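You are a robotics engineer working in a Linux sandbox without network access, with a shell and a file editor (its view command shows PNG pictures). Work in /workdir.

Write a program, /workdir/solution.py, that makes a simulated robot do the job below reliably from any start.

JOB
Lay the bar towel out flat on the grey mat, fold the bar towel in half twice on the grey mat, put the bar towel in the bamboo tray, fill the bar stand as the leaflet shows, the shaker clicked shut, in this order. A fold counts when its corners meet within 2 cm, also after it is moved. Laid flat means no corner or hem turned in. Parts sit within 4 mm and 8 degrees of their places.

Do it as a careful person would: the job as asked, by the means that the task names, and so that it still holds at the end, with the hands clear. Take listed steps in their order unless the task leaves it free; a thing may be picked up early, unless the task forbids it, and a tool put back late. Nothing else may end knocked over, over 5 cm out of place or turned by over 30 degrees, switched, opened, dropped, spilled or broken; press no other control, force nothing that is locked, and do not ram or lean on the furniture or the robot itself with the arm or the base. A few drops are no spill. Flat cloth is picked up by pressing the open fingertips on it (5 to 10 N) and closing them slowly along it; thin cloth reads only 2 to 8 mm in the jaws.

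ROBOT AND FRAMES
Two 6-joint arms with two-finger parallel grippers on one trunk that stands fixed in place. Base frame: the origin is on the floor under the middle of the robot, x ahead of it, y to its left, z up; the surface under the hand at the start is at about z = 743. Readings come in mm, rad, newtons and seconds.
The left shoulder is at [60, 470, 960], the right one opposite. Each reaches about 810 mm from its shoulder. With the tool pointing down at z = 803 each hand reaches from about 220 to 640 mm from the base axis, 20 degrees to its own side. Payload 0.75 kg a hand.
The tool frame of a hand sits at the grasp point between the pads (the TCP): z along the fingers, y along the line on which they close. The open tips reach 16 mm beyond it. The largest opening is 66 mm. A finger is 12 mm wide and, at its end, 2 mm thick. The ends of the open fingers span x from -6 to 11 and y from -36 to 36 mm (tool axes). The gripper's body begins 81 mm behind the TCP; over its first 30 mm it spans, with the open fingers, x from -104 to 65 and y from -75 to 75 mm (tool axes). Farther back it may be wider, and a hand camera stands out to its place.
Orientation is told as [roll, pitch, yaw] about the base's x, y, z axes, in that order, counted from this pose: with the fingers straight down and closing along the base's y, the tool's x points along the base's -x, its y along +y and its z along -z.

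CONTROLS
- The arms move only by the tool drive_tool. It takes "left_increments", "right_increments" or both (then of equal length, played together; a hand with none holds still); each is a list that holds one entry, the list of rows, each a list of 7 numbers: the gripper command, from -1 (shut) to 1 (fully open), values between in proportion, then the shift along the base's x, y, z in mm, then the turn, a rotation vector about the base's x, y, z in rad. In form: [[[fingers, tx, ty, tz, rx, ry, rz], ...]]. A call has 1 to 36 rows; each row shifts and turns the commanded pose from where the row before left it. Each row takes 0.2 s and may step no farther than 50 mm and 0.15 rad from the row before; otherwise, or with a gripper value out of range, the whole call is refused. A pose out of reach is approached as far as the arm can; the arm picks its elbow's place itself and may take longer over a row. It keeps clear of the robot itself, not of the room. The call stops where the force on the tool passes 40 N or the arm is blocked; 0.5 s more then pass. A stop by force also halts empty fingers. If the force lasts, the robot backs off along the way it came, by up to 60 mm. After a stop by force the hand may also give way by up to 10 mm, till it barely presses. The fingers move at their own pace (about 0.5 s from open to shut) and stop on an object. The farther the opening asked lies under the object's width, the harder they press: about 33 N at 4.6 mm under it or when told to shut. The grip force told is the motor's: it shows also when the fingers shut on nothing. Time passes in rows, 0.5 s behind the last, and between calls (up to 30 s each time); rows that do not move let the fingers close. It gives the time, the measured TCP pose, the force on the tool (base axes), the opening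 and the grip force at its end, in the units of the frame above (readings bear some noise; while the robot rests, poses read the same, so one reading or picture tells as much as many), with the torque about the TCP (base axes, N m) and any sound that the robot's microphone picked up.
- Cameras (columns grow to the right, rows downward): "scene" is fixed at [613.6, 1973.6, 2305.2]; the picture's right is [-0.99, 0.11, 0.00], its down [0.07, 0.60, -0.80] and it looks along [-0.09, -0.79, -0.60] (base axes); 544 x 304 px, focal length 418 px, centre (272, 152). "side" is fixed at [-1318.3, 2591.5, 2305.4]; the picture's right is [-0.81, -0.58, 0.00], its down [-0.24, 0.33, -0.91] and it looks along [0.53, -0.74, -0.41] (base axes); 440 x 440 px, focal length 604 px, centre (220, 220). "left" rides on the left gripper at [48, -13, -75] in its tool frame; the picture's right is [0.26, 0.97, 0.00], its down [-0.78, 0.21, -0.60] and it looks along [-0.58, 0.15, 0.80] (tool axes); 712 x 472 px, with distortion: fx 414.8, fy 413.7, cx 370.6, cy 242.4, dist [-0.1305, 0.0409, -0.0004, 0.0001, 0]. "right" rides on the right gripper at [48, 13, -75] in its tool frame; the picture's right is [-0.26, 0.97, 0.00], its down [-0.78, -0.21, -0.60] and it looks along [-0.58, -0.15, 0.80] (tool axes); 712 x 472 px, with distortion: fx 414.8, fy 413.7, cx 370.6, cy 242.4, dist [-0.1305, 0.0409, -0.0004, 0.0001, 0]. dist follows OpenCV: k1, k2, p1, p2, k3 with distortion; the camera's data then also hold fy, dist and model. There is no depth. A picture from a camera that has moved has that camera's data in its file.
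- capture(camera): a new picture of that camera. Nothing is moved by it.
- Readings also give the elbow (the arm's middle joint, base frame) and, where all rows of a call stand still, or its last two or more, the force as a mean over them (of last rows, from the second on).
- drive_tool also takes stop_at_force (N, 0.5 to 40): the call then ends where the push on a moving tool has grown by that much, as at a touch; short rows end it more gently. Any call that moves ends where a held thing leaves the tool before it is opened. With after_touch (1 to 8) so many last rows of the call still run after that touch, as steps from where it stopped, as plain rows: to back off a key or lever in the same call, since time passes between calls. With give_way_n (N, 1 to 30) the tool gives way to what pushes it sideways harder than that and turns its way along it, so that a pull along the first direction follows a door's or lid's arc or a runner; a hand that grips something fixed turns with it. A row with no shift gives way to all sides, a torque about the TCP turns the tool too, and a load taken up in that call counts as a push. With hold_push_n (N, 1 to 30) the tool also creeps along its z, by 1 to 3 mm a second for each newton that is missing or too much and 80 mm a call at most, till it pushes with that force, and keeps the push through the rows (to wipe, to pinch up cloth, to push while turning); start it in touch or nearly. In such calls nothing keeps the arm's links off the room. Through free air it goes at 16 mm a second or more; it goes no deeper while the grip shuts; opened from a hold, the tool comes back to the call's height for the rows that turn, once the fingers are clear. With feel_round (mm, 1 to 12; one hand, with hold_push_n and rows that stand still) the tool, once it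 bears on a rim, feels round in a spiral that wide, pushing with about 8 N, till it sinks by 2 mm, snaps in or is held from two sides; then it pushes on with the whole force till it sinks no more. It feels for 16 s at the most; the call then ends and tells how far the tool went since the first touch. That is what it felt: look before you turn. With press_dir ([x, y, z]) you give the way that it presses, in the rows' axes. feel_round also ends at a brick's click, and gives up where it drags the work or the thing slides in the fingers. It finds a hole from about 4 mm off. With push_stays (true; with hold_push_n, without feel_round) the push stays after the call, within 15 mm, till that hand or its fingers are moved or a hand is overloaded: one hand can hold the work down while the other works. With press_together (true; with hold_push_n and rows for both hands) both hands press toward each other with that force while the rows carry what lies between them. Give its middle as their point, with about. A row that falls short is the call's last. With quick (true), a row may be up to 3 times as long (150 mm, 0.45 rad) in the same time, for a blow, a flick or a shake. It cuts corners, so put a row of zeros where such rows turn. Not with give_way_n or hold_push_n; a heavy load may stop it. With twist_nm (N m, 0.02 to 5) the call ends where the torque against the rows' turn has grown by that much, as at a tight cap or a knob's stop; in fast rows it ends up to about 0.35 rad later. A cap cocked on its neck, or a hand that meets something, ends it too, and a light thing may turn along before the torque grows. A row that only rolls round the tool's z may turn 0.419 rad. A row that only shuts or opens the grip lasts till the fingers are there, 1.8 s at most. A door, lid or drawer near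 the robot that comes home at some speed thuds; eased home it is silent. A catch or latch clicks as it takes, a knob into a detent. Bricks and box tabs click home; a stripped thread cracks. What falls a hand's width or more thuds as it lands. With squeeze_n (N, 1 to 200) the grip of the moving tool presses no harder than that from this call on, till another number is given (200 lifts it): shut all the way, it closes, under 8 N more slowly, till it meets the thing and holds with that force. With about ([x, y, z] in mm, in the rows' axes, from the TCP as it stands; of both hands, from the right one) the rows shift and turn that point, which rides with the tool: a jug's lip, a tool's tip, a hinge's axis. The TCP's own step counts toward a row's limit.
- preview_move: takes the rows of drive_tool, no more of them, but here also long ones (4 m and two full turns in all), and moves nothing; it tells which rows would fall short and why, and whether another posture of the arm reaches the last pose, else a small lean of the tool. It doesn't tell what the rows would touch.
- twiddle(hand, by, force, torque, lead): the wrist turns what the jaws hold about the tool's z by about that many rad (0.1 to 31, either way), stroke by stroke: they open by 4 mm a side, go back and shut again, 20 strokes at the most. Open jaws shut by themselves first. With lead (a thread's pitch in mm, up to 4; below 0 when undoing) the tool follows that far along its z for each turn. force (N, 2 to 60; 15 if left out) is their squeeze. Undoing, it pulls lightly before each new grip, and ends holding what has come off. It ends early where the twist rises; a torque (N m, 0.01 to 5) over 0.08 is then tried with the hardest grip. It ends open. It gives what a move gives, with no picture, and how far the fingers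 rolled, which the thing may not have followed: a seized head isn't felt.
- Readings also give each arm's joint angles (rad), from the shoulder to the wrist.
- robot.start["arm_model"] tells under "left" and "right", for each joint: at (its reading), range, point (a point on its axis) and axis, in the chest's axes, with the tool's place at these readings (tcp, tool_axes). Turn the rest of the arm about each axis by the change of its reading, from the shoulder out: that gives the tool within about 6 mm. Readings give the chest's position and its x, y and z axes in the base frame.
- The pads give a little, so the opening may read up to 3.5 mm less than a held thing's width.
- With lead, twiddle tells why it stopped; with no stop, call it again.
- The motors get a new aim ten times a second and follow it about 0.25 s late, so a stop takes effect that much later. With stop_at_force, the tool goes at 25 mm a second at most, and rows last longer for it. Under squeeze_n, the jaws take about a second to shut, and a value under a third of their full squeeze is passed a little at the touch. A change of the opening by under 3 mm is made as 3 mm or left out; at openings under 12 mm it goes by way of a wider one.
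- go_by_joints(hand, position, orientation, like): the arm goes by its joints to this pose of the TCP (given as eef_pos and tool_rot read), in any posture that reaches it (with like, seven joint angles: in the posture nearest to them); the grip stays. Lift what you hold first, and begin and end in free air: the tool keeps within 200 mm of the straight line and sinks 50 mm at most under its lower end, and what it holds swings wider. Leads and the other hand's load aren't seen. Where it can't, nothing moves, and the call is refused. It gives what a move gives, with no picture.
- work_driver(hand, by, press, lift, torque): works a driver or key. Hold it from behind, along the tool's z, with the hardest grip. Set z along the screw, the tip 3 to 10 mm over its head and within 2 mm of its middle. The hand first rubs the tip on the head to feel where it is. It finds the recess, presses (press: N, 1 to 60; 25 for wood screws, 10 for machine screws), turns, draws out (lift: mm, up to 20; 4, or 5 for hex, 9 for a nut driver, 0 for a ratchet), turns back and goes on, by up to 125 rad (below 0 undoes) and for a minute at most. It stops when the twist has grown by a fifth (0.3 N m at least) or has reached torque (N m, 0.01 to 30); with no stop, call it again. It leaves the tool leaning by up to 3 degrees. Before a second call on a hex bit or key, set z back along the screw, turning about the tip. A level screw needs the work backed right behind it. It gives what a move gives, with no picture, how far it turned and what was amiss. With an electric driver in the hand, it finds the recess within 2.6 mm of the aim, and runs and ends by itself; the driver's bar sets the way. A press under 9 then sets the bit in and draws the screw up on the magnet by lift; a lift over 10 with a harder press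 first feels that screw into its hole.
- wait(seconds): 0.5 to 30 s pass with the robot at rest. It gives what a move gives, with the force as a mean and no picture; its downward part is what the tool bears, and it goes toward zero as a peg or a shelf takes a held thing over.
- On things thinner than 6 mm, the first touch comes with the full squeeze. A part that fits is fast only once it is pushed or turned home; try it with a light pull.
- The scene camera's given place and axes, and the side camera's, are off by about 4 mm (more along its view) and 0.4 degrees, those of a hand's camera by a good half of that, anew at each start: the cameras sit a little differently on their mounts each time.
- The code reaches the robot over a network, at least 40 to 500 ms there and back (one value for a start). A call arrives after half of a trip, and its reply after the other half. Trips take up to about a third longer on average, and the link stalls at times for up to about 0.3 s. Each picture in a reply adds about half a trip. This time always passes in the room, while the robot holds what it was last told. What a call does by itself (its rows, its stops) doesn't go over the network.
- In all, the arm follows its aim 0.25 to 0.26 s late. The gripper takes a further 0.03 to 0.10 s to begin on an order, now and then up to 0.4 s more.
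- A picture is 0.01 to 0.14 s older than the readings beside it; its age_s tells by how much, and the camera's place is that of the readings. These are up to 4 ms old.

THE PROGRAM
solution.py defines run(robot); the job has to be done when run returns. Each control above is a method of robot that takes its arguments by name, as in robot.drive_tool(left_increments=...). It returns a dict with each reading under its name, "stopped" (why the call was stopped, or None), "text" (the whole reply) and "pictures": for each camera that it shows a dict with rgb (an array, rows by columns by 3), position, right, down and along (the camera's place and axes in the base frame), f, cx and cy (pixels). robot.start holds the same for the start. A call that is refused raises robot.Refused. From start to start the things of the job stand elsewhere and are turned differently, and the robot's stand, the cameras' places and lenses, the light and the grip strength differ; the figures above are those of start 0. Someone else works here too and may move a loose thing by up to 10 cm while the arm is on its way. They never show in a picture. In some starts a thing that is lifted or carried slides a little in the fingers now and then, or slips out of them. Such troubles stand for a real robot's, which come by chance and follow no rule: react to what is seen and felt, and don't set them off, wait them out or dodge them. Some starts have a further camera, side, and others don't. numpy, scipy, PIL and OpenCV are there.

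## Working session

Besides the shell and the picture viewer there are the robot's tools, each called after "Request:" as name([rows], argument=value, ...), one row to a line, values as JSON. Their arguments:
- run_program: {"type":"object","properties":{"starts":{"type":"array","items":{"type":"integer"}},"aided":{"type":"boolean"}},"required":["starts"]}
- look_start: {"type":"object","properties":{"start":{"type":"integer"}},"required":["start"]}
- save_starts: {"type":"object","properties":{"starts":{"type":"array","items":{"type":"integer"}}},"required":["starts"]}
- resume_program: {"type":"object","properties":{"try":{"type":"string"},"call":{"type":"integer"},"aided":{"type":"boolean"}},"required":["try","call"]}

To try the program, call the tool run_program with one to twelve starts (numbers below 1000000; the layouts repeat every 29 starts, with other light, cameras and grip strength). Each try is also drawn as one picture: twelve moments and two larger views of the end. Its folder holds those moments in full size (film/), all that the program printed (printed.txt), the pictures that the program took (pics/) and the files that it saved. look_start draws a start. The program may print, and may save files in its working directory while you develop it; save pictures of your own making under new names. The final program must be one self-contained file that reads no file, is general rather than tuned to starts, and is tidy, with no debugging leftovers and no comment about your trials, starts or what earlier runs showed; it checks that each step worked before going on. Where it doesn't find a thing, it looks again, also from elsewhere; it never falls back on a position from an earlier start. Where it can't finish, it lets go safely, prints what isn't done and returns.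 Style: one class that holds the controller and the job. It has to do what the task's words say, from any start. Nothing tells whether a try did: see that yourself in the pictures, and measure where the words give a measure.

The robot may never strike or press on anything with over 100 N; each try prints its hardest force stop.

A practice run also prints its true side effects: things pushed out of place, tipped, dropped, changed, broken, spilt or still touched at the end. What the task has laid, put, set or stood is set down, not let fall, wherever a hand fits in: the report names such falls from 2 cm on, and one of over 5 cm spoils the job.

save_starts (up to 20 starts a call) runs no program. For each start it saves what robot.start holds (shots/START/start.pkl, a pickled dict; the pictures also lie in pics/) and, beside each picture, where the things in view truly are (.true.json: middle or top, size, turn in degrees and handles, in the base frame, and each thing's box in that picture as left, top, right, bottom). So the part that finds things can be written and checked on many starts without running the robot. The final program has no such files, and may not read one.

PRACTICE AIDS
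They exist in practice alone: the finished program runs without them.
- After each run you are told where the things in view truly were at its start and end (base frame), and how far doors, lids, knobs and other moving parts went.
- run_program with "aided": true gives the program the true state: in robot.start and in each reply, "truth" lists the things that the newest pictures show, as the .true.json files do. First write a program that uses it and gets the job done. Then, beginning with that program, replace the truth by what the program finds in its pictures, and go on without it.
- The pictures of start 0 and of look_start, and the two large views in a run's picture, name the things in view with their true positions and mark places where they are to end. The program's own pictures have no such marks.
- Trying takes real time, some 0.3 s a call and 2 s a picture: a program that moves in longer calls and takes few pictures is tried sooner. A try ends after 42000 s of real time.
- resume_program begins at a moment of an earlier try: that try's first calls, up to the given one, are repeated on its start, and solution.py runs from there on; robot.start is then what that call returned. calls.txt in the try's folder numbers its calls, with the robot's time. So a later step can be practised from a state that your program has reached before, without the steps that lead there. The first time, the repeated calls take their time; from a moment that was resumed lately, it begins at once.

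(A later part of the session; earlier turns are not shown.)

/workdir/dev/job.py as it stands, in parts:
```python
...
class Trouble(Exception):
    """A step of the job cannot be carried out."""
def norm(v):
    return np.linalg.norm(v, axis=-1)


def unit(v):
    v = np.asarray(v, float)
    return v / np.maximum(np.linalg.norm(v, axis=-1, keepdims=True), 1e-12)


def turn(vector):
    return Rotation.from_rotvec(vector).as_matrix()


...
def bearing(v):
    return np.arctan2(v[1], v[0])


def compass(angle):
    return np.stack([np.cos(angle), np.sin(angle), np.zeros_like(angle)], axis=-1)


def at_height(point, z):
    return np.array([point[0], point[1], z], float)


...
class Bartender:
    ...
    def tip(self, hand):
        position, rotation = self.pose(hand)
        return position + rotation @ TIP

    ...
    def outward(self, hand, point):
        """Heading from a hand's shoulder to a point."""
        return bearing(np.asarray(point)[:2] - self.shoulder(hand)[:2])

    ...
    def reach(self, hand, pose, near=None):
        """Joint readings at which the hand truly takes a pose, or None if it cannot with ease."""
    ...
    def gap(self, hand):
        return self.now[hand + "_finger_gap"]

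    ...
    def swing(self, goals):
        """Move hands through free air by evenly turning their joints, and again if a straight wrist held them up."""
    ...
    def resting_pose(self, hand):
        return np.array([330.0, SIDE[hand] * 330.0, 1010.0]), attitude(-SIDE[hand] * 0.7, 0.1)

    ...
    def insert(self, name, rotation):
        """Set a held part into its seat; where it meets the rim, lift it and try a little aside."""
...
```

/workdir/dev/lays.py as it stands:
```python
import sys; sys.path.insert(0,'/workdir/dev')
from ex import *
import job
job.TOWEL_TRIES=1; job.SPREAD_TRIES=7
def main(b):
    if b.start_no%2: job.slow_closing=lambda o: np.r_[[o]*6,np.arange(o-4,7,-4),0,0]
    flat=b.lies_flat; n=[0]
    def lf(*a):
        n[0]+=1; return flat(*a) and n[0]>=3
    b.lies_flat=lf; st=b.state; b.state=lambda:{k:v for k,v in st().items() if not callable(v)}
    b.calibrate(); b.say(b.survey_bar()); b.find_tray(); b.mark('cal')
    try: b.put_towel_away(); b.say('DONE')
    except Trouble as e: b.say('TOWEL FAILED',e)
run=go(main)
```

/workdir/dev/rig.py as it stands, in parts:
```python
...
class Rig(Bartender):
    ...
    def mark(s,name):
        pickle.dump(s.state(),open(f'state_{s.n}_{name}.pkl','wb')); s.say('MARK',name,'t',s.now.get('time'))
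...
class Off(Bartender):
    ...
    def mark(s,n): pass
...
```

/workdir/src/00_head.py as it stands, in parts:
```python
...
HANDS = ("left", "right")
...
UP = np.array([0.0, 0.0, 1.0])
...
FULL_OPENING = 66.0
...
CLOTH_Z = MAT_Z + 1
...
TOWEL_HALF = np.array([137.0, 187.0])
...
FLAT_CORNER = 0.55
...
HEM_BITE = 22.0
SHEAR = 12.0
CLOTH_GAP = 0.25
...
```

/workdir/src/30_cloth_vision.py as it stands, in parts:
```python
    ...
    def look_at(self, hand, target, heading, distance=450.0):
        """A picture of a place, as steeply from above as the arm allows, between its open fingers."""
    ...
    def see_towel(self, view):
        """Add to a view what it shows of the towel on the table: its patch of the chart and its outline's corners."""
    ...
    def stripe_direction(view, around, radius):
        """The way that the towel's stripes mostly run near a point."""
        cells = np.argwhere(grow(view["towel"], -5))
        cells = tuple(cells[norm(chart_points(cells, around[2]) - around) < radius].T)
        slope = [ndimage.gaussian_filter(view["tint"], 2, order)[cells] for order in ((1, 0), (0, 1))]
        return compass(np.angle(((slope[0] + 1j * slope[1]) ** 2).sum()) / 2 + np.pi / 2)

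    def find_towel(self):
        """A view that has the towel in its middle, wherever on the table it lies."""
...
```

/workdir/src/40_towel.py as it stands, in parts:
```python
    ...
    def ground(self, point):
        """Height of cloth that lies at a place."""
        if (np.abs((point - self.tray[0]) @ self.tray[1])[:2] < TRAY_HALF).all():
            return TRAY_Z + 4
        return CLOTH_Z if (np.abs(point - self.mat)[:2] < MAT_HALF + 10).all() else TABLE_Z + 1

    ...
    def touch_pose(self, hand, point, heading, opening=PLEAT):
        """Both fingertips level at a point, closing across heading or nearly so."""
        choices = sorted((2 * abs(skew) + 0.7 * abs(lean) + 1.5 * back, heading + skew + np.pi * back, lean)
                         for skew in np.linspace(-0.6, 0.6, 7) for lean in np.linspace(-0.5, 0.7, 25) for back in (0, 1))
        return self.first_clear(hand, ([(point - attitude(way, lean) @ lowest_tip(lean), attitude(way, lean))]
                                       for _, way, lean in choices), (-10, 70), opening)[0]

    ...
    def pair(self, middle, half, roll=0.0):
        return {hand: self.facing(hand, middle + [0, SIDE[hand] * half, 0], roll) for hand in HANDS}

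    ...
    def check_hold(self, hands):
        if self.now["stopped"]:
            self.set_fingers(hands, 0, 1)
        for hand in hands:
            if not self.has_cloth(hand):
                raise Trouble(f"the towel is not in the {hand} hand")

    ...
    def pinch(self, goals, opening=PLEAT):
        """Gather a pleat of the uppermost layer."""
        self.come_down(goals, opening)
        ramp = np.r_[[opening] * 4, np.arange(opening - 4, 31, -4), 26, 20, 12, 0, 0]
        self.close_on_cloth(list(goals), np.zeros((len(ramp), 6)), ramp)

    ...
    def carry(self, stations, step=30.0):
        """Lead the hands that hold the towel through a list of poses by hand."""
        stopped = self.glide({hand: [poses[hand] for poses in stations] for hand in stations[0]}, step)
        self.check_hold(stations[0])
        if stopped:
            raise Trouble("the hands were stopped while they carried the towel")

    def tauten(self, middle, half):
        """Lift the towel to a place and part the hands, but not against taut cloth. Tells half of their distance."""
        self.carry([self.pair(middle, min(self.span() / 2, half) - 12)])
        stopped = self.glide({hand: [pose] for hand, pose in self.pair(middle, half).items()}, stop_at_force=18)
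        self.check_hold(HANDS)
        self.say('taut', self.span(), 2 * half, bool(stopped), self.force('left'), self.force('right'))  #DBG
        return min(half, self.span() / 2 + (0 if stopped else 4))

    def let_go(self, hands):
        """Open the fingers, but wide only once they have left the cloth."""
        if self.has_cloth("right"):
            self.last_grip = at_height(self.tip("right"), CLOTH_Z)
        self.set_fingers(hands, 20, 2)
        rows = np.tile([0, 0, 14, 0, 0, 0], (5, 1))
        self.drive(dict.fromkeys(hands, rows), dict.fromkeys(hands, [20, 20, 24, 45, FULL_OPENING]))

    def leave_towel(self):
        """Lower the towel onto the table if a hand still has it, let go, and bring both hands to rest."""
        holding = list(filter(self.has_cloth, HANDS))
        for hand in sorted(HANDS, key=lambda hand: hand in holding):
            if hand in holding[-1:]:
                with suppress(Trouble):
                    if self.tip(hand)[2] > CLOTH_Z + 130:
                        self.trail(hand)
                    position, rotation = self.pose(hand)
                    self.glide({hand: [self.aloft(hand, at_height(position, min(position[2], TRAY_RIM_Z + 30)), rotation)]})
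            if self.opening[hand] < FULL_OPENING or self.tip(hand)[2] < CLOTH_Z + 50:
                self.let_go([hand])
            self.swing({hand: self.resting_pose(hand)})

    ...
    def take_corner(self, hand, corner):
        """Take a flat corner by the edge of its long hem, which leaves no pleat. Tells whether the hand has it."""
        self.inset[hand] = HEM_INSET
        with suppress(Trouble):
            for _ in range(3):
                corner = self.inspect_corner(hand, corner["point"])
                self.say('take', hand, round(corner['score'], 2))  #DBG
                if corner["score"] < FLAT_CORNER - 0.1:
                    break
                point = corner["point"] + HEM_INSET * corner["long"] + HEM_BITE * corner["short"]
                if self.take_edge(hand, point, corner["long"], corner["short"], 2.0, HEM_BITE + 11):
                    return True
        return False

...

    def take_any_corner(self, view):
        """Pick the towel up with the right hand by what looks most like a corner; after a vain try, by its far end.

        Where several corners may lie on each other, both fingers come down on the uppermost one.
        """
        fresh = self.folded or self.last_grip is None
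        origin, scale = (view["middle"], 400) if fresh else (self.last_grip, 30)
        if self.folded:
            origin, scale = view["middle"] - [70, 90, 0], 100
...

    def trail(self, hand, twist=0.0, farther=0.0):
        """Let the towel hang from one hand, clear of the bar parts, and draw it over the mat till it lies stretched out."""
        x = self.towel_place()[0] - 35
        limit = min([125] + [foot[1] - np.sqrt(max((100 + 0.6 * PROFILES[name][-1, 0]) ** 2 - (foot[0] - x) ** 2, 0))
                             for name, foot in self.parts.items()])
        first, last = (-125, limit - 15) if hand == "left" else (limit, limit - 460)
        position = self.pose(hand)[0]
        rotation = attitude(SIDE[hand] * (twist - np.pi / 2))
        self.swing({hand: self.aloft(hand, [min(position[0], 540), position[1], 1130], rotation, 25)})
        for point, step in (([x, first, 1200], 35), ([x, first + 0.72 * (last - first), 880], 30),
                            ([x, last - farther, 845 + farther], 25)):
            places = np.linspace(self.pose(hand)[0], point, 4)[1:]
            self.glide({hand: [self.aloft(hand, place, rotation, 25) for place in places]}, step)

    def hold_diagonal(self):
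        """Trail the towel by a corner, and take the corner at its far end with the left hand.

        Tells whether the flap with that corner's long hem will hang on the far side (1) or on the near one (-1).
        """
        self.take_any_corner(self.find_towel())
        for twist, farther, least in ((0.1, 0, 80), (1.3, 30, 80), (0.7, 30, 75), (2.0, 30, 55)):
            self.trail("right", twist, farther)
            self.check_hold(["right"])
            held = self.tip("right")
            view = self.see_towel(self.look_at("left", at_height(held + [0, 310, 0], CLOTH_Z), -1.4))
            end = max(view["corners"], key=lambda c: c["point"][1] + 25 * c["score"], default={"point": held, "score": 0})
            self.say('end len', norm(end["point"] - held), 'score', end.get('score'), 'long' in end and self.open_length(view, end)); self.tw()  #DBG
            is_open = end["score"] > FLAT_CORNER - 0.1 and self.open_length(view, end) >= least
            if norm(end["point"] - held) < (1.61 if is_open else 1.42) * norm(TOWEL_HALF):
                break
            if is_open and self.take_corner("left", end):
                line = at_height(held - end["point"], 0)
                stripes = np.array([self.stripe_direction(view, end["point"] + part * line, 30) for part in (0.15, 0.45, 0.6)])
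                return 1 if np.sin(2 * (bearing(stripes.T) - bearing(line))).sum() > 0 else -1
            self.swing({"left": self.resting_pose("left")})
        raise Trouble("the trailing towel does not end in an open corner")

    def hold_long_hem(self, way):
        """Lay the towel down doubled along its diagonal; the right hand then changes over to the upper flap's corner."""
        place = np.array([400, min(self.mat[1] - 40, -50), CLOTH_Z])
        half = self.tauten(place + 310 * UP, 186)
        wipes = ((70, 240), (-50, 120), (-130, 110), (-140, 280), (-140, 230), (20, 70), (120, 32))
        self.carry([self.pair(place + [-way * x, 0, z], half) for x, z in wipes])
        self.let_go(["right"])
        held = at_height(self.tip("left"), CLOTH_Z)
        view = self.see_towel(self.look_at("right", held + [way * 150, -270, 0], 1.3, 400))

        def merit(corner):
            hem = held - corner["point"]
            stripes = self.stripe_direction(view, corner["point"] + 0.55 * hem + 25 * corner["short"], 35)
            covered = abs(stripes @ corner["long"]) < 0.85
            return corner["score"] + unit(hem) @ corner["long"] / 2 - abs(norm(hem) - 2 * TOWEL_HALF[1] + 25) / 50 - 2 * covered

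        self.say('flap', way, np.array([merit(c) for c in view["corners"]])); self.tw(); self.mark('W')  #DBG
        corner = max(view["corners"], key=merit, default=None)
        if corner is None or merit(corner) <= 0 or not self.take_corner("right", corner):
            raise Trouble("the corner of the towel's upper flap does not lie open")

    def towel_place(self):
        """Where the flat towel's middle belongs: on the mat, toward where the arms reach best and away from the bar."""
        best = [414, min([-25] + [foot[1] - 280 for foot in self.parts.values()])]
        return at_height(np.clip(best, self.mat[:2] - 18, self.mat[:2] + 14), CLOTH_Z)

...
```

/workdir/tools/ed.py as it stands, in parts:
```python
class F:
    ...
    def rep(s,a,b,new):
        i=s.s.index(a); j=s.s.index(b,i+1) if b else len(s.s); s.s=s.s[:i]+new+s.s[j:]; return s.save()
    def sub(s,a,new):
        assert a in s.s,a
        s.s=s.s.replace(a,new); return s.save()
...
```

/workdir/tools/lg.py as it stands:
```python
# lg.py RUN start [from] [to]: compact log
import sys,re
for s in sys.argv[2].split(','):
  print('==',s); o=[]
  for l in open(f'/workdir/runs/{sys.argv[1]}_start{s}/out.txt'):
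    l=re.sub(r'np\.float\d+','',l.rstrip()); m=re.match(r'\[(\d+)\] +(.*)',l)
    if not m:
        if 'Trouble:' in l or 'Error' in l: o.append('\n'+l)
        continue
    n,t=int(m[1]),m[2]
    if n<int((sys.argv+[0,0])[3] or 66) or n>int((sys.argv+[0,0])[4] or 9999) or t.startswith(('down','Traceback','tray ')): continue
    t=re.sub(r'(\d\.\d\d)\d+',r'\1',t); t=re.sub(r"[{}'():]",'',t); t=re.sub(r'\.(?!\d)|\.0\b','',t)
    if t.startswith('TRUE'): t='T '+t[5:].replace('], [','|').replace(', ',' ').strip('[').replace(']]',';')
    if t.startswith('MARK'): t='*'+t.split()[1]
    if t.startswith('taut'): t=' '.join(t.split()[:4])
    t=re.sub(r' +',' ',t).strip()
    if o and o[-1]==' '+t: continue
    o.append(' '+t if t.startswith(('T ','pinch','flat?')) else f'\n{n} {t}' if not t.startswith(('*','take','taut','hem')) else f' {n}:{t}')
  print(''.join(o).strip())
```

View /workdir/view/a.jpg

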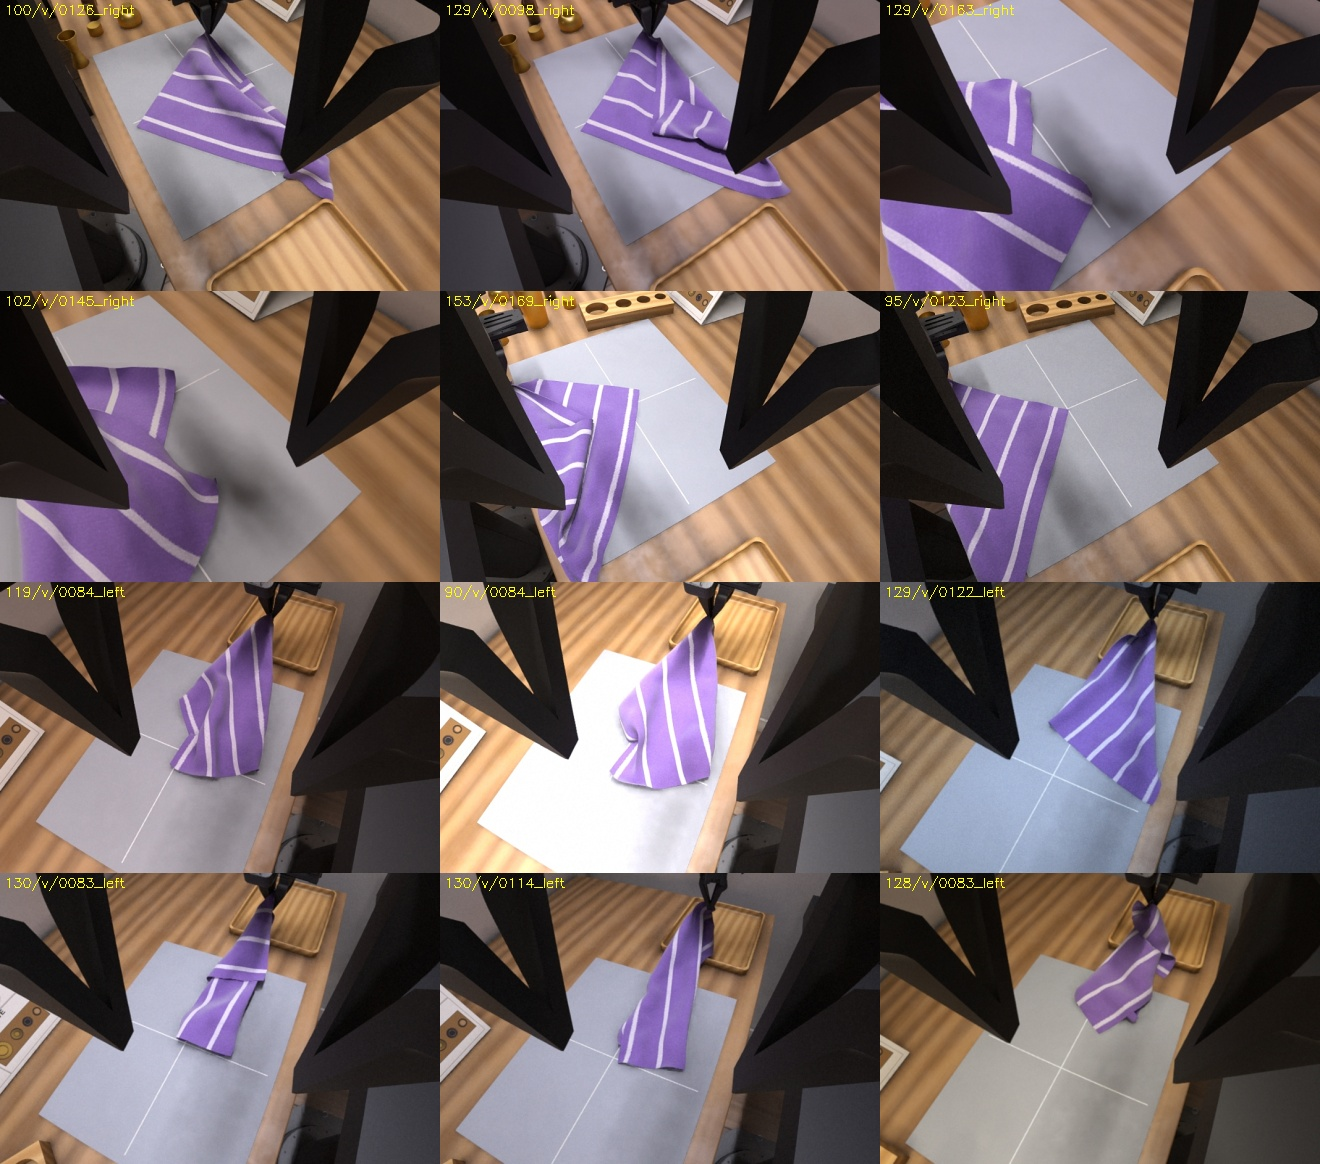

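```bash
cd /workdir && python3 tools/lg.py 097 129 120 164 | cut -c1-250; python3 tools/lg.py 090 102 125 146 | cut -c1-250; cat > /tmp/q.py <<'E'
import glob,re,numpy as np
o=[]
for d in sorted(glob.glob('/workdir/runs/0[89]?_start*')):
    if d[14:17] not in('089','090','092','097','098'): continue
    L=open(d+'/out.txt').read().split('\n')
    for i,l in enumerate(L):
        m=re.match(r'\[(\d+)\] end len (\S+) score (\S+) (\d+)',l)
        if m and 330<float(m[2])<385 and float(m[3])>.45 and int(m[4])>=70:
            x=L[i+1]; T=np.array(eval(x[x.index('[['):x.index(']]')+2])); h=T[:,1].argmin(); e=T[:,1].argmax()
            o.append((float(m[2]),d[15:].replace('start',''),m[1],m[3],m[4],'held c%d z%d'%(h,T[h,2]),'end c%d'%e,int(np.linalg.norm(T[h]-T[e]))))
for x in sorted(o): print(*x)
E
python3 /tmp/q.py
```

```text
== 129
122 end len 371.13 score 0.83 95 T 37 -84 1|-173 -19 1|-42 -192 1|-61 -379 80; 0.46 844
122 Trouble the trailing towel does not end in an open corner
130 RECT [179 403] 147 T 37 -84 1|-173 -20 1|-42 -192 1|-80 -374 23; 0.47 788
135 any corner -0.27 46 [ 62.8 -71.7 1 ] pinch right 2.7
146 end len 396.4 score 0.84 95 T -59 -388 71|-29 -190 1|-66 29 8|-69 -77 1; 0.47 841 148:take left 0.82 pinch left 1.9 156:taut 371.93 372 False
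161 flap 1 [ 0.8 -2.5 -3.5] T -179 -296 13|2 -168 17|-177 126 46|8 -9 1; 0.57 789 161:*W 163:take right 0.38
163 Trouble the corner of the towels upper flap does not lie open
== 102
129 end len 410.14 score 0.65 95 T -60 -94 7|-25 -270 100|-37 44 5|-71 137 16; 0.47 859 131:take left 0.65 pinch left 1.8 138:taut 371.44 372 False
143 flap 1 [ 0.1 -1.1] T 56 -121 16|-150 -233 22|92 6 30|-120 166 38; 0.52 781 143:*W 145:take right 0.33
145 Trouble the corner of the towels upper flap does not lie open
334.25 92_124 343 0.84 85 held c0 z98 end c2 390
340.25 97_135 273 0.72 95 held c2 z24 end c0 342
343.32 98_153 108 0.79 95 held c3 z24 end c1 314
350.5 92_124 108 0.84 95 held c3 z69 end c1 331
350.68 92_122 105 0.52 95 held c3 z136 end c1 353
352.21 89_89 273 0.81 95 held c0 z23 end c2 339
355.28 98_153 283 0.62 95 held c3 z102 end c1 363
355.31 89_95 108 0.88 95 held c3 z84 end c1 347
355.59 97_131 104 0.82 95 held c3 z137 end c1 361
360.92 92_119 84 0.87 95 held c3 z92 end c1 390
364.03 90_102 374 0.8 95 held c1 z82 end c3 339
366.75 97_130 114 0.7 90 held c0 z10 end c2 369
370.01 97_135 733 0.72 70 held c2 z141 end c0 369
371.11 89_92 175 0.69 95 held c0 z60 end c2 339
371.13 97_129 122 0.83 95 held c3 z80 end c1 385
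371.51 89_92 213 0.81 90 held c0 z74 end c2 357
372.34 97_131 275 0.49 70 held c3 z86 end c1 372
372.35 90_90 84 0.82 90 held c3 z113 end c1 385
374.74 98_147 297 0.85 95 held c0 z70 end c2 355
375.19 97_129 83 0.83 90 held c3 z112 end c1 396
376.95 97_132 83 0.82 95 held c3 z112 end c1 394
377.51 92_124 375 0.46 85 held c2 z115 end c0 376
379.93 89_93 246 0.85 95 held c0 z94 end c2 364
380.8 98_149 83 0.81 75 held c3 z101 end c1 405
382.1 90_101 83 0.81 80 held c2 z80 end c0 402
382.54 90_90 128 0.48 80 held c1 z76 end c3 376
```

```bash
cd /workdir && python3 tools/ov.py 089 | grep "^92" | sed 's/end in an open corner/E/g' | cut -c1-420; python3 - <<'E'
import sys; sys.path.insert(0,'tools')
from ed import F
f=F('40_towel.py')
F('00_head.py').sub("SHEAR = 12.0","SHEAR = 20.0")
f.sub("holding = list(filter(self.has_cloth, HANDS))\n        for hand in sorted(HANDS, key=lambda hand: hand in holding):\n            if hand in holding[-1:]:",
      "keeper = max(filter(self.has_cloth, HANDS[::-1]), key=lambda hand: min(self.gap(hand), 1.2), default=None)\n        for hand in sorted(HANDS, key=lambda hand: hand == keeper):\n            if hand == keeper:")
f.sub('''                if corner["score"] < FLAT_CORNER - 0.1:
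                    break''','''                if corner["score"] < FLAT_CORNER - 0.25:
                    break''')
f.rep('''    def take_any_corner(''','''    def trail(''','''    def take_any_corner(self, hand, view):
        """Pick the towel up by what looks most like a corner; after a vain try, by its far end. Tells if it is in reach.

        Where several corners may lie on each other, both fingers come down on the uppermost one.
        """
        fresh = self.folded or self.last_grip is None
        origin, scale = (view["middle"], 400) if fresh else (self.last_grip, 30)
        if self.folded:
            origin, scale = view["middle"] - [70, 90, 0], 100

        def merit(corner):
            return corner["score"] + norm(corner["point"] - origin) / scale + self.dice.uniform(0, 0.1)

        middle = {"point": view["middle"], "inward": -compass(self.outward(hand, view["middle"])), "score": 1}
        for corner in sorted(view["corners"], key=merit, reverse=True) + [middle]:
            run, aside, _ = ((view["outline"] - corner["point"]) @ turn(bearing(corner["point"] - origin) * UP)).T
            if self.folded or not fresh and np.ptp(aside[run > -15]) > 55:
                depth, opening = 46, 48
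            else:
                depth, opening = 42 if fresh and corner["score"] < FLAT_CORNER else 30, FULL_OPENING
            point = corner["point"] + depth * corner["inward"]
            try:
                pose = self.touch_pose(hand, at_height(point, self.ground(point)), bearing(corner["inward"]), opening)
            except Trouble:
                continue
            self.say('any corner', corner.get('score'), depth, corner["point"] - self.mat)  #DBG
            self.pinch({hand: pose}, opening)
            self.check_hold([hand])
            self.folded = False
            return True
        return False

    def pick_up_towel(self):
        """Take the towel in the right hand. If it lies too far to the left for that, the left hand fetches it."""
        view = self.find_towel()
        self.swing({"left": self.resting_pose("left")})
        if not self.take_any_corner("right", view):
            self.swing({"right": self.resting_pose("right")})
            if self.take_any_corner("left", view):
                self.trail("left")
            raise Trouble("the towel is out of the right hand's reach")

''')
f.sub('''        self.take_any_corner(self.find_towel())
        for twist, farther, least in ((0.1, 0, 80), (1.3, 30, 80), (0.7, 30, 75), (2.0, 30, 55)):
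''','''        self.pick_up_towel()
        longest = 0
        for twist, farther, least in ((0.1, 0, 80), (1.3, 30, 80), (0.7, 30, 75), (-0.5, 30, 70), (2.0, 30, 55)):
''')
f.sub('''            if norm(end["point"] - held) < (1.61 if is_open else 1.42) * norm(TOWEL_HALF):
''','''            longest = max(longest, norm(end["point"] - held))
            if longest < (1.54 if is_open else 1.36) * norm(TOWEL_HALF):
''')
f.rep('''    def hold_long_hem(''','''    def towel_place(''','''    def lay_doubled(self, way):
        """Lay the towel down doubled along its diagonal, and free the right hand. Tells the upper flap's corner, if it shows."""
        place = np.array([400, min(self.mat[1] - 40, -50), CLOTH_Z])
        half = self.tauten(place + 310 * UP, 186)
        wipes = ((70, 240), (-50, 120), (-130, 110), (-140, 280), (-140, 230), (20, 70), (120, 32))
        self.carry([self.pair(place + [-way * x, 0, z], half) for x, z in wipes])
        self.let_go(["right"])
        held = at_height(self.tip("left"), CLOTH_Z)
        view = self.see_towel(self.look_at("right", held + [way * 150, -270, 0], 1.3, 400))

        def merit(corner):
            hem = held - corner["point"]
            stripes = self.stripe_direction(view, corner["point"] + 0.55 * hem + 25 * corner["short"], 35)
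            covered = abs(stripes @ corner["long"]) < 0.85
            return corner["score"] + unit(hem) @ corner["long"] / 2 - abs(norm(hem) - 2 * TOWEL_HALF[1] + 25) / 50 - 2 * covered

        self.say('flap', way, np.array([merit(c) for c in view["corners"]])); self.tw(); self.mark('W')  #DBG
        return max((corner for corner in view["corners"] if merit(corner) > 0), key=merit, default=None)

    def hold_long_hem(self, way):
        """Change the right hand's hold from the end of the diagonal to the end of the left hand's long hem."""
        corner = self.lay_doubled(way)
        if corner is None:
            view = self.see_towel(self.look_at("right", self.last_grip, 1.3, 330))
            self.last_grip = self.tip("left")
            if view["corners"] and self.take_any_corner("right", view):
                corner = self.lay_doubled(-way)
        if corner is None or not self.take_corner("right", corner):
            raise Trouble("the corner of the towel's upper flap does not lie open")

''')
F('30_cloth_vision.py').sub("> 13.5:","> 14.5:")
E
python3 tools/build.py; sed -i '/slow_closing/d; s/n\[0\]>=3/n[0]>=2/; s/SPREAD_TRIES=7/SPREAD_TRIES=8/' dev/lays.py; cp dev/lays.py solution.py
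```

```text
92 72:A42 t174 83!E! 96:A50 t326 107!E! 120:A50 127!is not in right hand! 139:A30 t346 150!E! 163:A30 t371 W-1 189!towel's upper flap is hidden! 202:A30 t371 W-1 227!towel's upper flap is hidden! 235!towel does not lie flat! TOWEL FAILED
```

Request:
run_program(starts=[155,157,158,159,174,177,179,180,182,189,192], aided=true)

```text
start 155: the program ran to its end; ended at 379 s after 206 calls; force stops 0; side effects: none; picture: runs/101_start155/film.png
truly, at the start (base frame, mm): bar towel middle [662.0, -362.0, 759.0], its own corners [[685.0, -411.0, 743.0], [769.0, -362.0, 745.0], [746.0, -364.0, 790.0], [574.0, -445.0, 741.0]], 21% lying open; grey mat top [456.0, -30.0, 743.0], turned -90.0 degrees; towel tray top [392.0, -456.0, 746.0], turned -84.0 degrees; bamboo bar stand middle [593.0, 341.0, 755.0], turned -101.0 degrees; gold shaker tin middle [478.0, 426.0, 790.0], turned -110.0 degrees; gold jigger middle [294.0, 503.0, 777.0], turned 93.0 degrees; small bitters bottle middle [360.0, 346.0, 785.0], turned 105.0 degrees; wooden muddler middle [344.0, 284.0, 802.0], turned -74.0 degrees; gold strainer dome middle [440.0, 265.0, 764.0], turned 35.0 degrees; gold shaker cap middle [333.0, 210.0, 751.0], turned 11.0 degrees; bamboo tray middle [392.0, -456.0, 751.0], turned -84.0 degrees
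truly, at the end (base frame, mm): bar towel middle [386.0, -120.0, 749.0], its own corners [[448.0, -35.0, 744.0], [453.0, -43.0, 745.0], [456.0, -14.0, 744.0], [416.0, -86.0, 779.0]], 27% lying open; grey mat top [456.0, -30.0, 743.0], turned -90.0 degrees; towel tray top [392.0, -457.0, 746.0], turned -84.0 degrees; bamboo bar stand middle [593.0, 341.0, 755.0], turned -101.0 degrees; gold shaker tin middle [478.0, 426.0, 790.0], turned -110.0 degrees; gold jigger middle [294.0, 503.0, 777.0], turned 93.0 degrees; small bitters bottle middle [360.0, 346.0, 785.0], turned 105.0 degrees; wooden muddler middle [344.0, 284.0, 802.0], turned -74.0 degrees; gold strainer dome middle [440.0, 265.0, 764.0], turned 35.0 degrees; gold shaker cap middle [333.0, 210.0, 751.0], turned 11.0 degrees; bamboo tray middle [392.0, -457.0, 751.0], turned -84.0 degrees

start 157: the program ran to its end; ended at 894 s after 415 calls; force stops 0; side effects: none; picture: runs/101_start157/film.png
truly, at the start (base frame, mm): bar towel middle [618.0, -342.0, 762.0], its own corners [[626.0, -412.0, 741.0], [721.0, -370.0, 745.0], [711.0, -289.0, 757.0], [519.0, -365.0, 741.0]], 18% lying open; grey mat top [406.0, 20.0, 743.0], turned -90.0 degrees; towel tray top [343.0, -411.0, 746.0], turned -89.0 degrees; bamboo bar stand middle [589.0, 363.0, 755.0], turned -87.0 degrees; gold shaker tin middle [474.0, 308.0, 790.0], turned -176.0 degrees; gold jigger middle [275.0, 578.0, 777.0], turned 95.0 degrees; small bitters bottle middle [359.0, 334.0, 785.0], turned 52.0 degrees; wooden muddler middle [289.0, 446.0, 802.0], turned -124.0 degrees; gold strainer dome middle [389.0, 466.0, 764.0], turned 32.0 degrees; bamboo tray middle [343.0, -411.0, 751.0], turned -89.0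 degrees
truly, at the end (base frame, mm): bar towel middle [404.0, -4.0, 745.0], its own corners [[272.0, 187.0, 744.0], [528.0, 168.0, 758.0], [533.0, -195.0, 744.0], [259.0, -184.0, 744.0]], 99% lying open; towel tray top [343.0, -411.0, 746.0], turned -89.0 degrees; bamboo bar stand middle [589.0, 363.0, 755.0], turned -87.0 degrees; gold shaker tin middle [474.0, 308.0, 790.0], turned -176.0 degrees; gold jigger middle [275.0, 578.0, 777.0], turned 95.0 degrees; small bitters bottle middle [359.0, 334.0, 785.0], turned 52.0 degrees; wooden muddler middle [289.0, 446.0, 802.0], turned -124.0 degrees; gold strainer dome middle [389.0, 466.0, 764.0], turned 32.0 degrees; bamboo tray middle [343.0, -411.0, 751.0], turned -89.0 degrees

start 158: the program ran to its end; ended at 619 s after 324 calls; force stops 0; side effects: none; picture: runs/101_start158/film.png
truly, at the start (base frame, mm): bar towel middle [665.0, -334.0, 757.0], its own corners [[665.0, -408.0, 741.0], [767.0, -387.0, 762.0], [779.0, -312.0, 741.0], [558.0, -383.0, 741.0]], 22% lying open; grey mat top [456.0, 20.0, 743.0], turned -90.0 degrees; towel tray top [392.0, -389.0, 746.0], turned -89.0 degrees; bamboo bar stand middle [582.0, 377.0, 755.0], turned 119.0 degrees; gold shaker tin middle [398.0, 517.0, 790.0], turned -94.0 degrees; gold jigger middle [259.0, 232.0, 777.0], turned 132.0 degrees; small bitters bottle middle [332.0, 388.0, 785.0], turned -63.0 degrees; wooden muddler middle [344.0, 451.0, 802.0], turned -79.0 degrees; gold strainer dome middle [404.0, 315.0, 764.0], turned 91.0 degrees; gold shaker cap middle [319.0, 321.0, 751.0], turned 10.0 degrees; bamboo tray middle [392.0, -389.0, 751.0], turned -89.0 degrees
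truly, at the end (base frame, mm): bar towel middle [387.0, -400.0, 750.0], its own corners [[448.0, -307.0, 752.0], [446.0, -306.0, 750.0], [444.0, -312.0, 749.0], [444.0, -310.0, 747.0]], 25% lying open; grey mat top [456.0, 20.0, 743.0], turned -90.0 degrees; towel tray top [392.0, -389.0, 746.0], turned -89.0 degrees; bamboo bar stand middle [582.0, 377.0, 755.0], turned 119.0 degrees; gold shaker tin middle [398.0, 517.0, 790.0], turned -94.0 degrees; gold jigger middle [259.0, 232.0, 777.0], turned 132.0 degrees; small bitters bottle middle [332.0, 388.0, 785.0], turned -63.0 degrees; wooden muddler middle [344.0, 451.0, 802.0], turned -79.0 degrees; gold strainer dome middle [404.0, 315.0, 764.0], turned 91.0 degrees; gold shaker cap middle [319.0, 321.0, 751.0], turned 10.0 degrees; bamboo tray middle [392.0, -389.0, 751.0], turned -89.0 degrees

start 159: the program ran to its end; ended at 503 s after 266 calls; force stops 0; side effects: none; picture: runs/101_start159/film.png
truly, at the start (base frame, mm): bar towel middle [628.0, -347.0, 762.0], its own corners [[639.0, -411.0, 741.0], [727.0, -353.0, 750.0], [697.0, -271.0, 741.0], [576.0, -418.0, 741.0]], 19% lying open; grey mat top [456.0, -30.0, 743.0], turned -90.0 degrees; towel tray top [386.0, -458.0, 746.0], turned -92.0 degrees; bamboo bar stand middle [602.0, 329.0, 755.0], turned 58.0 degrees; gold shaker tin middle [352.0, 472.0, 790.0], turned 76.0 degrees; gold jigger middle [411.0, 286.0, 777.0], turned -90.0 degrees; small bitters bottle middle [337.0, 249.0, 785.0], turned -60.0 degrees; wooden muddler middle [358.0, 394.0, 802.0], turned -81.0 degrees; gold strainer dome middle [453.0, 393.0, 764.0], turned 74.0 degrees; gold shaker cap middle [294.0, 359.0, 751.0], turned 117.0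 degrees; bamboo tray middle [386.0, -458.0, 751.0], turned -92.0 degrees
truly, at the end (base frame, mm): bar towel middle [388.0, -465.0, 750.0], its own corners [[448.0, -378.0, 763.0], [450.0, -378.0, 762.0], [447.0, -376.0, 749.0], [450.0, -373.0, 747.0]], 26% lying open; grey mat top [456.0, -30.0, 743.0], turned -90.0 degrees; towel tray top [386.0, -458.0, 746.0], turned -92.0 degrees; bamboo bar stand middle [602.0, 329.0, 755.0], turned 58.0 degrees; gold shaker tin middle [352.0, 472.0, 790.0], turned 76.0 degrees; gold jigger middle [411.0, 286.0, 777.0], turned -90.0 degrees; small bitters bottle middle [337.0, 249.0, 785.0], turned -60.0 degrees; wooden muddler middle [358.0, 394.0, 802.0], turned -81.0 degrees; gold strainer dome middle [453.0, 393.0, 764.0], turned 74.0 degrees; gold shaker cap middle [294.0, 359.0, 751.0], turned 117.0 degrees; bamboo tray middle [386.0, -458.0, 751.0], turned -92.0 degrees

start 174: the program ran to its end; ended at 455 s after 238 calls; force stops 0; side effects: none; picture: runs/101_start174/film.png
truly, at the start (base frame, mm): bar towel middle [674.0, -397.0, 763.0], its own corners [[721.0, -451.0, 752.0], [776.0, -385.0, 743.0], [745.0, -347.0, 758.0], [612.0, -490.0, 741.0]], 19% lying open; grey mat top [456.0, -30.0, 743.0], turned -90.0 degrees; towel tray top [392.0, -413.0, 746.0], turned -86.0 degrees; bamboo bar stand middle [597.0, 416.0, 755.0], turned 65.0 degrees; gold shaker tin middle [389.0, 514.0, 790.0], turned -4.0 degrees; gold jigger middle [357.0, 265.0, 777.0], turned -46.0 degrees; small bitters bottle middle [382.0, 429.0, 785.0], turned 95.0 degrees; wooden muddler middle [327.0, 443.0, 802.0], turned -121.0 degrees; gold strainer dome middle [447.0, 260.0, 764.0], turned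 -162.0 degrees; gold shaker cap middle [418.0, 361.0, 751.0], turned 12.0 degrees; bamboo tray middle [392.0, -413.0, 751.0], turned -86.0 degrees
truly, at the end (base frame, mm): bar towel middle [399.0, -413.0, 750.0], its own corners [[451.0, -316.0, 747.0], [451.0, -315.0, 750.0], [461.0, -316.0, 752.0], [451.0, -327.0, 753.0]], 27% lying open; grey mat top [456.0, -30.0, 743.0], turned -90.0 degrees; towel tray top [392.0, -413.0, 746.0], turned -86.0 degrees; bamboo bar stand middle [597.0, 416.0, 755.0], turned 65.0 degrees; gold shaker tin middle [389.0, 514.0, 790.0], turned -4.0 degrees; gold jigger middle [357.0, 265.0, 777.0], turned -46.0 degrees; small bitters bottle middle [382.0, 429.0, 785.0], turned 95.0 degrees; wooden muddler middle [327.0, 443.0, 802.0], turned -121.0 degrees; gold strainer dome middle [447.0, 260.0, 764.0], turned -162.0 degrees; bamboo tray middle [392.0, -413.0, 751.0], turned -86.0 degrees

start 177: the program ran to its end; ended at 853 s after 379 calls; force stops 0; side effects: none; picture: runs/101_start177/film.png
truly, at the start (base frame, mm): bar towel middle [665.0, -371.0, 761.0], its own corners [[697.0, -425.0, 742.0], [770.0, -352.0, 757.0], [742.0, -324.0, 757.0], [605.0, -469.0, 741.0]], 20% lying open; grey mat top [456.0, -30.0, 743.0], turned -90.0 degrees; towel tray top [378.0, -436.0, 746.0], turned -92.0 degrees; bamboo bar stand middle [557.0, 428.0, 755.0], turned -5.0 degrees; gold shaker tin middle [366.0, 462.0, 790.0], turned -98.0 degrees; gold jigger middle [291.0, 447.0, 777.0], turned -27.0 degrees; small bitters bottle middle [355.0, 279.0, 785.0], turned -124.0 degrees; wooden muddler middle [297.0, 386.0, 802.0], turned -73.0 degrees; gold strainer dome middle [438.0, 319.0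, 764.0], turned -104.0 degrees; gold shaker cap middle [544.0, 309.0, 751.0], turned 163.0 degrees; bamboo tray middle [378.0, -436.0, 751.0], turned -92.0 degrees
truly, at the end (base frame, mm): bar towel middle [410.0, -12.0, 745.0], its own corners [[293.0, -213.0, 744.0], [566.0, -178.0, 746.0], [518.0, 195.0, 747.0], [249.0, 141.0, 747.0]], 98% lying open; grey mat top [456.0, -30.0, 743.0], turned -90.0 degrees; towel tray top [378.0, -436.0, 746.0], turned -92.0 degrees; bamboo bar stand middle [557.0, 428.0, 755.0], turned -5.0 degrees; gold shaker tin middle [366.0, 462.0, 790.0], turned -98.0 degrees; gold jigger middle [291.0, 447.0, 777.0], turned -27.0 degrees; small bitters bottle middle [355.0, 279.0, 785.0], turned -124.0 degrees; wooden muddler middle [297.0, 386.0, 802.0], turned -73.0 degrees; gold strainer dome middle [438.0, 319.0, 764.0], turned -104.0 degrees; gold shaker cap middle [544.0, 309.0, 751.0], turned 163.0 degrees; bamboo tray middle [378.0, -436.0, 751.0], turned -92.0 degrees

start 179: the program ran to its end; ended at 487 s after 245 calls; force stops 0; side effects: none; picture: runs/101_start179/film.png
truly, at the start (base frame, mm): bar towel middle [648.0, -414.0, 763.0], its own corners [[668.0, -487.0, 741.0], [753.0, -436.0, 752.0], [682.0, -336.0, 747.0], [584.0, -461.0, 741.0]], 17% lying open; grey mat top [456.0, -30.0, 743.0], turned -90.0 degrees; towel tray top [393.0, -449.0, 746.0], turned -91.0 degrees; bamboo bar stand middle [605.0, 335.0, 755.0], turned 99.0 degrees; gold shaker tin middle [467.0, 451.0, 790.0], turned -12.0 degrees; gold jigger middle [337.0, 256.0, 777.0], turned -60.0 degrees; small bitters bottle middle [395.0, 447.0, 785.0], turned 121.0 degrees; wooden muddler middle [410.0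, 381.0, 802.0], turned -84.0 degrees; gold strainer dome middle [499.0, 337.0, 764.0], turned -81.0 degrees; gold shaker cap middle [308.0, 390.0, 751.0], turned 180.0 degrees
truly, at the end (base frame, mm): bar towel middle [394.0, -450.0, 750.0], its own corners [[460.0, -360.0, 753.0], [459.0, -358.0, 751.0], [449.0, -357.0, 749.0], [449.0, -358.0, 747.0]], 26% lying open; grey mat top [456.0, -30.0, 743.0], turned -90.0 degrees; towel tray top [393.0, -449.0, 746.0], turned -91.0 degrees; bamboo bar stand middle [605.0, 335.0, 755.0], turned 99.0 degrees; gold shaker tin middle [467.0, 451.0, 790.0], turned -12.0 degrees; gold jigger middle [337.0, 256.0, 777.0], turned -60.0 degrees; small bitters bottle middle [395.0, 447.0, 785.0], turned 121.0 degrees; wooden muddler middle [410.0, 381.0, 802.0], turned -84.0 degrees; gold strainer dome middle [499.0, 337.0, 764.0], turned -81.0 degrees; gold shaker cap middle [308.0, 390.0, 751.0], turned 180.0 degrees; bamboo tray middle [393.0, -449.0, 751.0], turned -91.0 degrees

start 180: the program ran to its end; ended at 427 s after 211 calls; force stops 0; side effects: none; picture: runs/101_start180/film.png
truly, at the start (base frame, mm): bar towel middle [617.0, -292.0, 762.0], its own corners [[663.0, -353.0, 744.0], [723.0, -285.0, 747.0], [682.0, -233.0, 741.0], [563.0, -387.0, 741.0]], 20% lying open; grey mat top [406.0, 20.0, 743.0], turned -90.0 degrees; towel tray top [324.0, -401.0, 746.0], turned -88.0 degrees; bamboo bar stand middle [582.0, 407.0, 755.0], turned -80.0 degrees; gold shaker tin middle [344.0, 326.0, 790.0], turned 48.0 degrees; gold jigger middle [258.0, 311.0, 777.0], turned 94.0 degrees; small bitters bottle middle [446.0, 416.0, 785.0], turned 11.0 degrees; wooden muddler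 middle [310.0, 413.0, 802.0], turned -106.0 degrees; gold strainer dome middle [389.0, 539.0, 764.0], turned 156.0 degrees; gold shaker cap middle [480.0, 283.0, 751.0], turned 127.0 degrees; bamboo tray middle [324.0, -401.0, 751.0], turned -88.0 degrees
truly, at the end (base frame, mm): bar towel middle [325.0, -409.0, 750.0], its own corners [[384.0, -317.0, 747.0], [385.0, -320.0, 748.0], [388.0, -312.0, 751.0], [391.0, -326.0, 755.0]], 27% lying open; grey mat top [406.0, 20.0, 743.0], turned -90.0 degrees; towel tray top [323.0, -411.0, 746.0], turned -88.0 degrees; bamboo bar stand middle [582.0, 407.0, 755.0], turned -80.0 degrees; gold shaker tin middle [344.0, 326.0, 790.0], turned 48.0 degrees; gold jigger middle [258.0, 311.0, 777.0], turned 94.0 degrees; small bitters bottle middle [446.0, 416.0, 785.0], turned 11.0 degrees; wooden muddler middle [310.0, 413.0, 802.0], turned -106.0 degrees; gold strainer dome middle [389.0, 539.0, 764.0], turned 156.0 degrees; gold shaker cap middle [480.0, 283.0, 751.0], turned 127.0 degrees; bamboo tray middle [323.0, -411.0, 751.0], turned -88.0 degrees

start 182: the program ran to its end; ended at 696 s after 359 calls; force stops 0; side effects: none; picture: runs/101_start182/film.png
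truly, at the start (base frame, mm): bar towel middle [627.0, -422.0, 761.0], its own corners [[629.0, -484.0, 741.0], [732.0, -465.0, 750.0], [615.0, -340.0, 744.0], [592.0, -467.0, 741.0]], 18% lying open; grey mat top [456.0, -30.0, 743.0], turned -90.0 degrees; towel tray top [404.0, -452.0, 746.0], turned -91.0 degrees; bamboo bar stand middle [592.0, 238.0, 755.0], turned -8.0 degrees; gold shaker tin middle [385.0, 305.0, 790.0], turned -3.0 degrees; gold jigger middle [288.0, 280.0, 777.0], turned 5.0 degrees; small bitters bottle middle [445.0, 404.0, 785.0], turned -172.0 degrees; wooden muddler middle [355.0, 376.0, 802.0], turned -86.0 degrees; gold strainer dome middle [325.0, 478.0, 764.0], turned 13.0 degrees; bamboo tray middle [404.0, -452.0, 751.0], turned -91.0 degrees
truly, at the end (base frame, mm): bar towel middle [409.0, -452.0, 750.0], its own corners [[473.0, -358.0, 750.0], [467.0, -380.0, 762.0], [469.0, -364.0, 747.0], [471.0, -362.0, 749.0]], 27% lying open; grey mat top [456.0, -30.0, 743.0], turned -90.0 degrees; towel tray top [404.0, -452.0, 746.0], turned -91.0 degrees; bamboo bar stand middle [592.0, 238.0, 755.0], turned -8.0 degrees; gold shaker tin middle [385.0, 305.0, 790.0], turned -3.0 degrees; gold jigger middle [288.0, 280.0, 777.0], turned 5.0 degrees; small bitters bottle middle [445.0, 404.0, 785.0], turned -172.0 degrees; wooden muddler middle [355.0, 376.0, 802.0], turned -86.0 degrees; gold strainer dome middle [325.0, 478.0, 764.0], turned 13.0 degrees; gold shaker cap middle [478.0, 338.0, 751.0], turned 125.0 degrees; bamboo tray middle [404.0, -452.0, 751.0], turned -91.0 degrees

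start 189: the program ran to its end; ended at 419 s after 228 calls; force stops 0; side effects: none; picture: runs/101_start189/film.png
truly, at the start (base frame, mm): bar towel middle [577.0, -488.0, 761.0], its own corners [[611.0, -560.0, 741.0], [681.0, -503.0, 741.0], [658.0, -450.0, 742.0], [511.0, -578.0, 741.0]], 20% lying open; grey mat top [406.0, -80.0, 743.0], turned -90.0 degrees; towel tray top [356.0, -472.0, 746.0], turned -91.0 degrees; bamboo bar stand middle [551.0, 321.0, 755.0], turned -87.0 degrees; gold shaker tin middle [409.0, 382.0, 790.0], turned -158.0 degrees; gold jigger middle [336.0, 318.0, 777.0], turned 172.0 degrees; small bitters bottle middle [276.0, 428.0, 785.0], turned -103.0 degrees; wooden muddler middle [407.0, 236.0, 802.0], turned -87.0 degrees; gold strainer dome middle [340.0, 218.0, 764.0], turned 91.0 degrees; gold shaker cap middle [236.0, 205.0, 751.0], turned -177.0 degrees; bamboo tray middle [356.0, -472.0, 751.0], turned -91.0 degrees
truly, at the end (base frame, mm): bar towel middle [366.0, -477.0, 750.0], its own corners [[432.0, -389.0, 747.0], [432.0, -389.0, 749.0], [438.0, -391.0, 750.0], [438.0, -394.0, 752.0]], 26% lying open; grey mat top [406.0, -80.0, 743.0], turned -90.0 degrees; towel tray top [357.0, -477.0, 746.0], turned -91.0 degrees; bamboo bar stand middle [551.0, 321.0, 755.0], turned -87.0 degrees; gold shaker tin middle [409.0, 382.0, 790.0], turned -158.0 degrees; gold jigger middle [336.0, 318.0, 777.0], turned 172.0 degrees; small bitters bottle middle [276.0, 428.0, 785.0], turned -103.0 degrees; wooden muddler middle [407.0, 236.0, 802.0], turned -87.0 degrees; gold strainer dome middle [340.0, 218.0, 764.0], turned 91.0 degrees; gold shaker cap middle [236.0, 205.0, 751.0],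 turned -177.0 degrees; bamboo tray middle [357.0, -477.0, 751.0], turned -91.0 degrees

start 192: the program ran to its end; ended at 494 s after 227 calls; force stops 0; side effects: none; picture: runs/101_start192/film.png
truly, at the start (base frame, mm): bar towel middle [682.0, -431.0, 765.0], its own corners [[706.0, -460.0, 741.0], [779.0, -420.0, 741.0], [739.0, -387.0, 744.0], [640.0, -530.0, 741.0]], 19% lying open; grey mat top [456.0, -30.0, 743.0], turned -90.0 degrees; towel tray top [381.0, -436.0, 746.0], turned -94.0 degrees; bamboo bar stand middle [605.0, 379.0, 755.0], turned -107.0 degrees; gold shaker tin middle [408.0, 406.0, 790.0], turned 114.0 degrees; gold jigger middle [378.0, 308.0, 777.0], turned -118.0 degrees; small bitters bottle middle [387.0, 232.0, 785.0], turned 80.0 degrees; wooden muddler middle [298.0, 314.0, 802.0], turned -79.0 degrees; gold strainer dome middle [477.0, 312.0, 764.0], turned 25.0 degrees; gold shaker cap middle [290.0, 464.0, 751.0], turned 160.0 degrees; bamboo tray middle [381.0, -436.0, 751.0], turned -94.0 degrees
truly, at the end (base frame, mm): bar towel middle [388.0, -438.0, 750.0], its own corners [[456.0, -353.0, 747.0], [456.0, -354.0, 749.0], [462.0, -352.0, 750.0], [461.0, -356.0, 752.0]], 26% lying open; grey mat top [456.0, -30.0, 743.0], turned -90.0 degrees; towel tray top [381.0, -436.0, 746.0], turned -94.0 degrees; bamboo bar stand middle [605.0, 379.0, 755.0], turned -107.0 degrees; gold shaker tin middle [408.0, 406.0, 790.0], turned 114.0 degrees; gold jigger middle [378.0, 308.0, 777.0], turned -118.0 degrees; small bitters bottle middle [387.0, 232.0, 785.0], turned 80.0 degrees; wooden muddler middle [298.0, 314.0, 802.0], turned -79.0 degrees; gold strainer dome middle [477.0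, 312.0, 764.0], turned 25.0 degrees; gold shaker cap middle [290.0, 464.0, 751.0], turned 160.0 degrees; bamboo tray middle [381.0, -436.0, 751.0], turned -94.0 degrees
```

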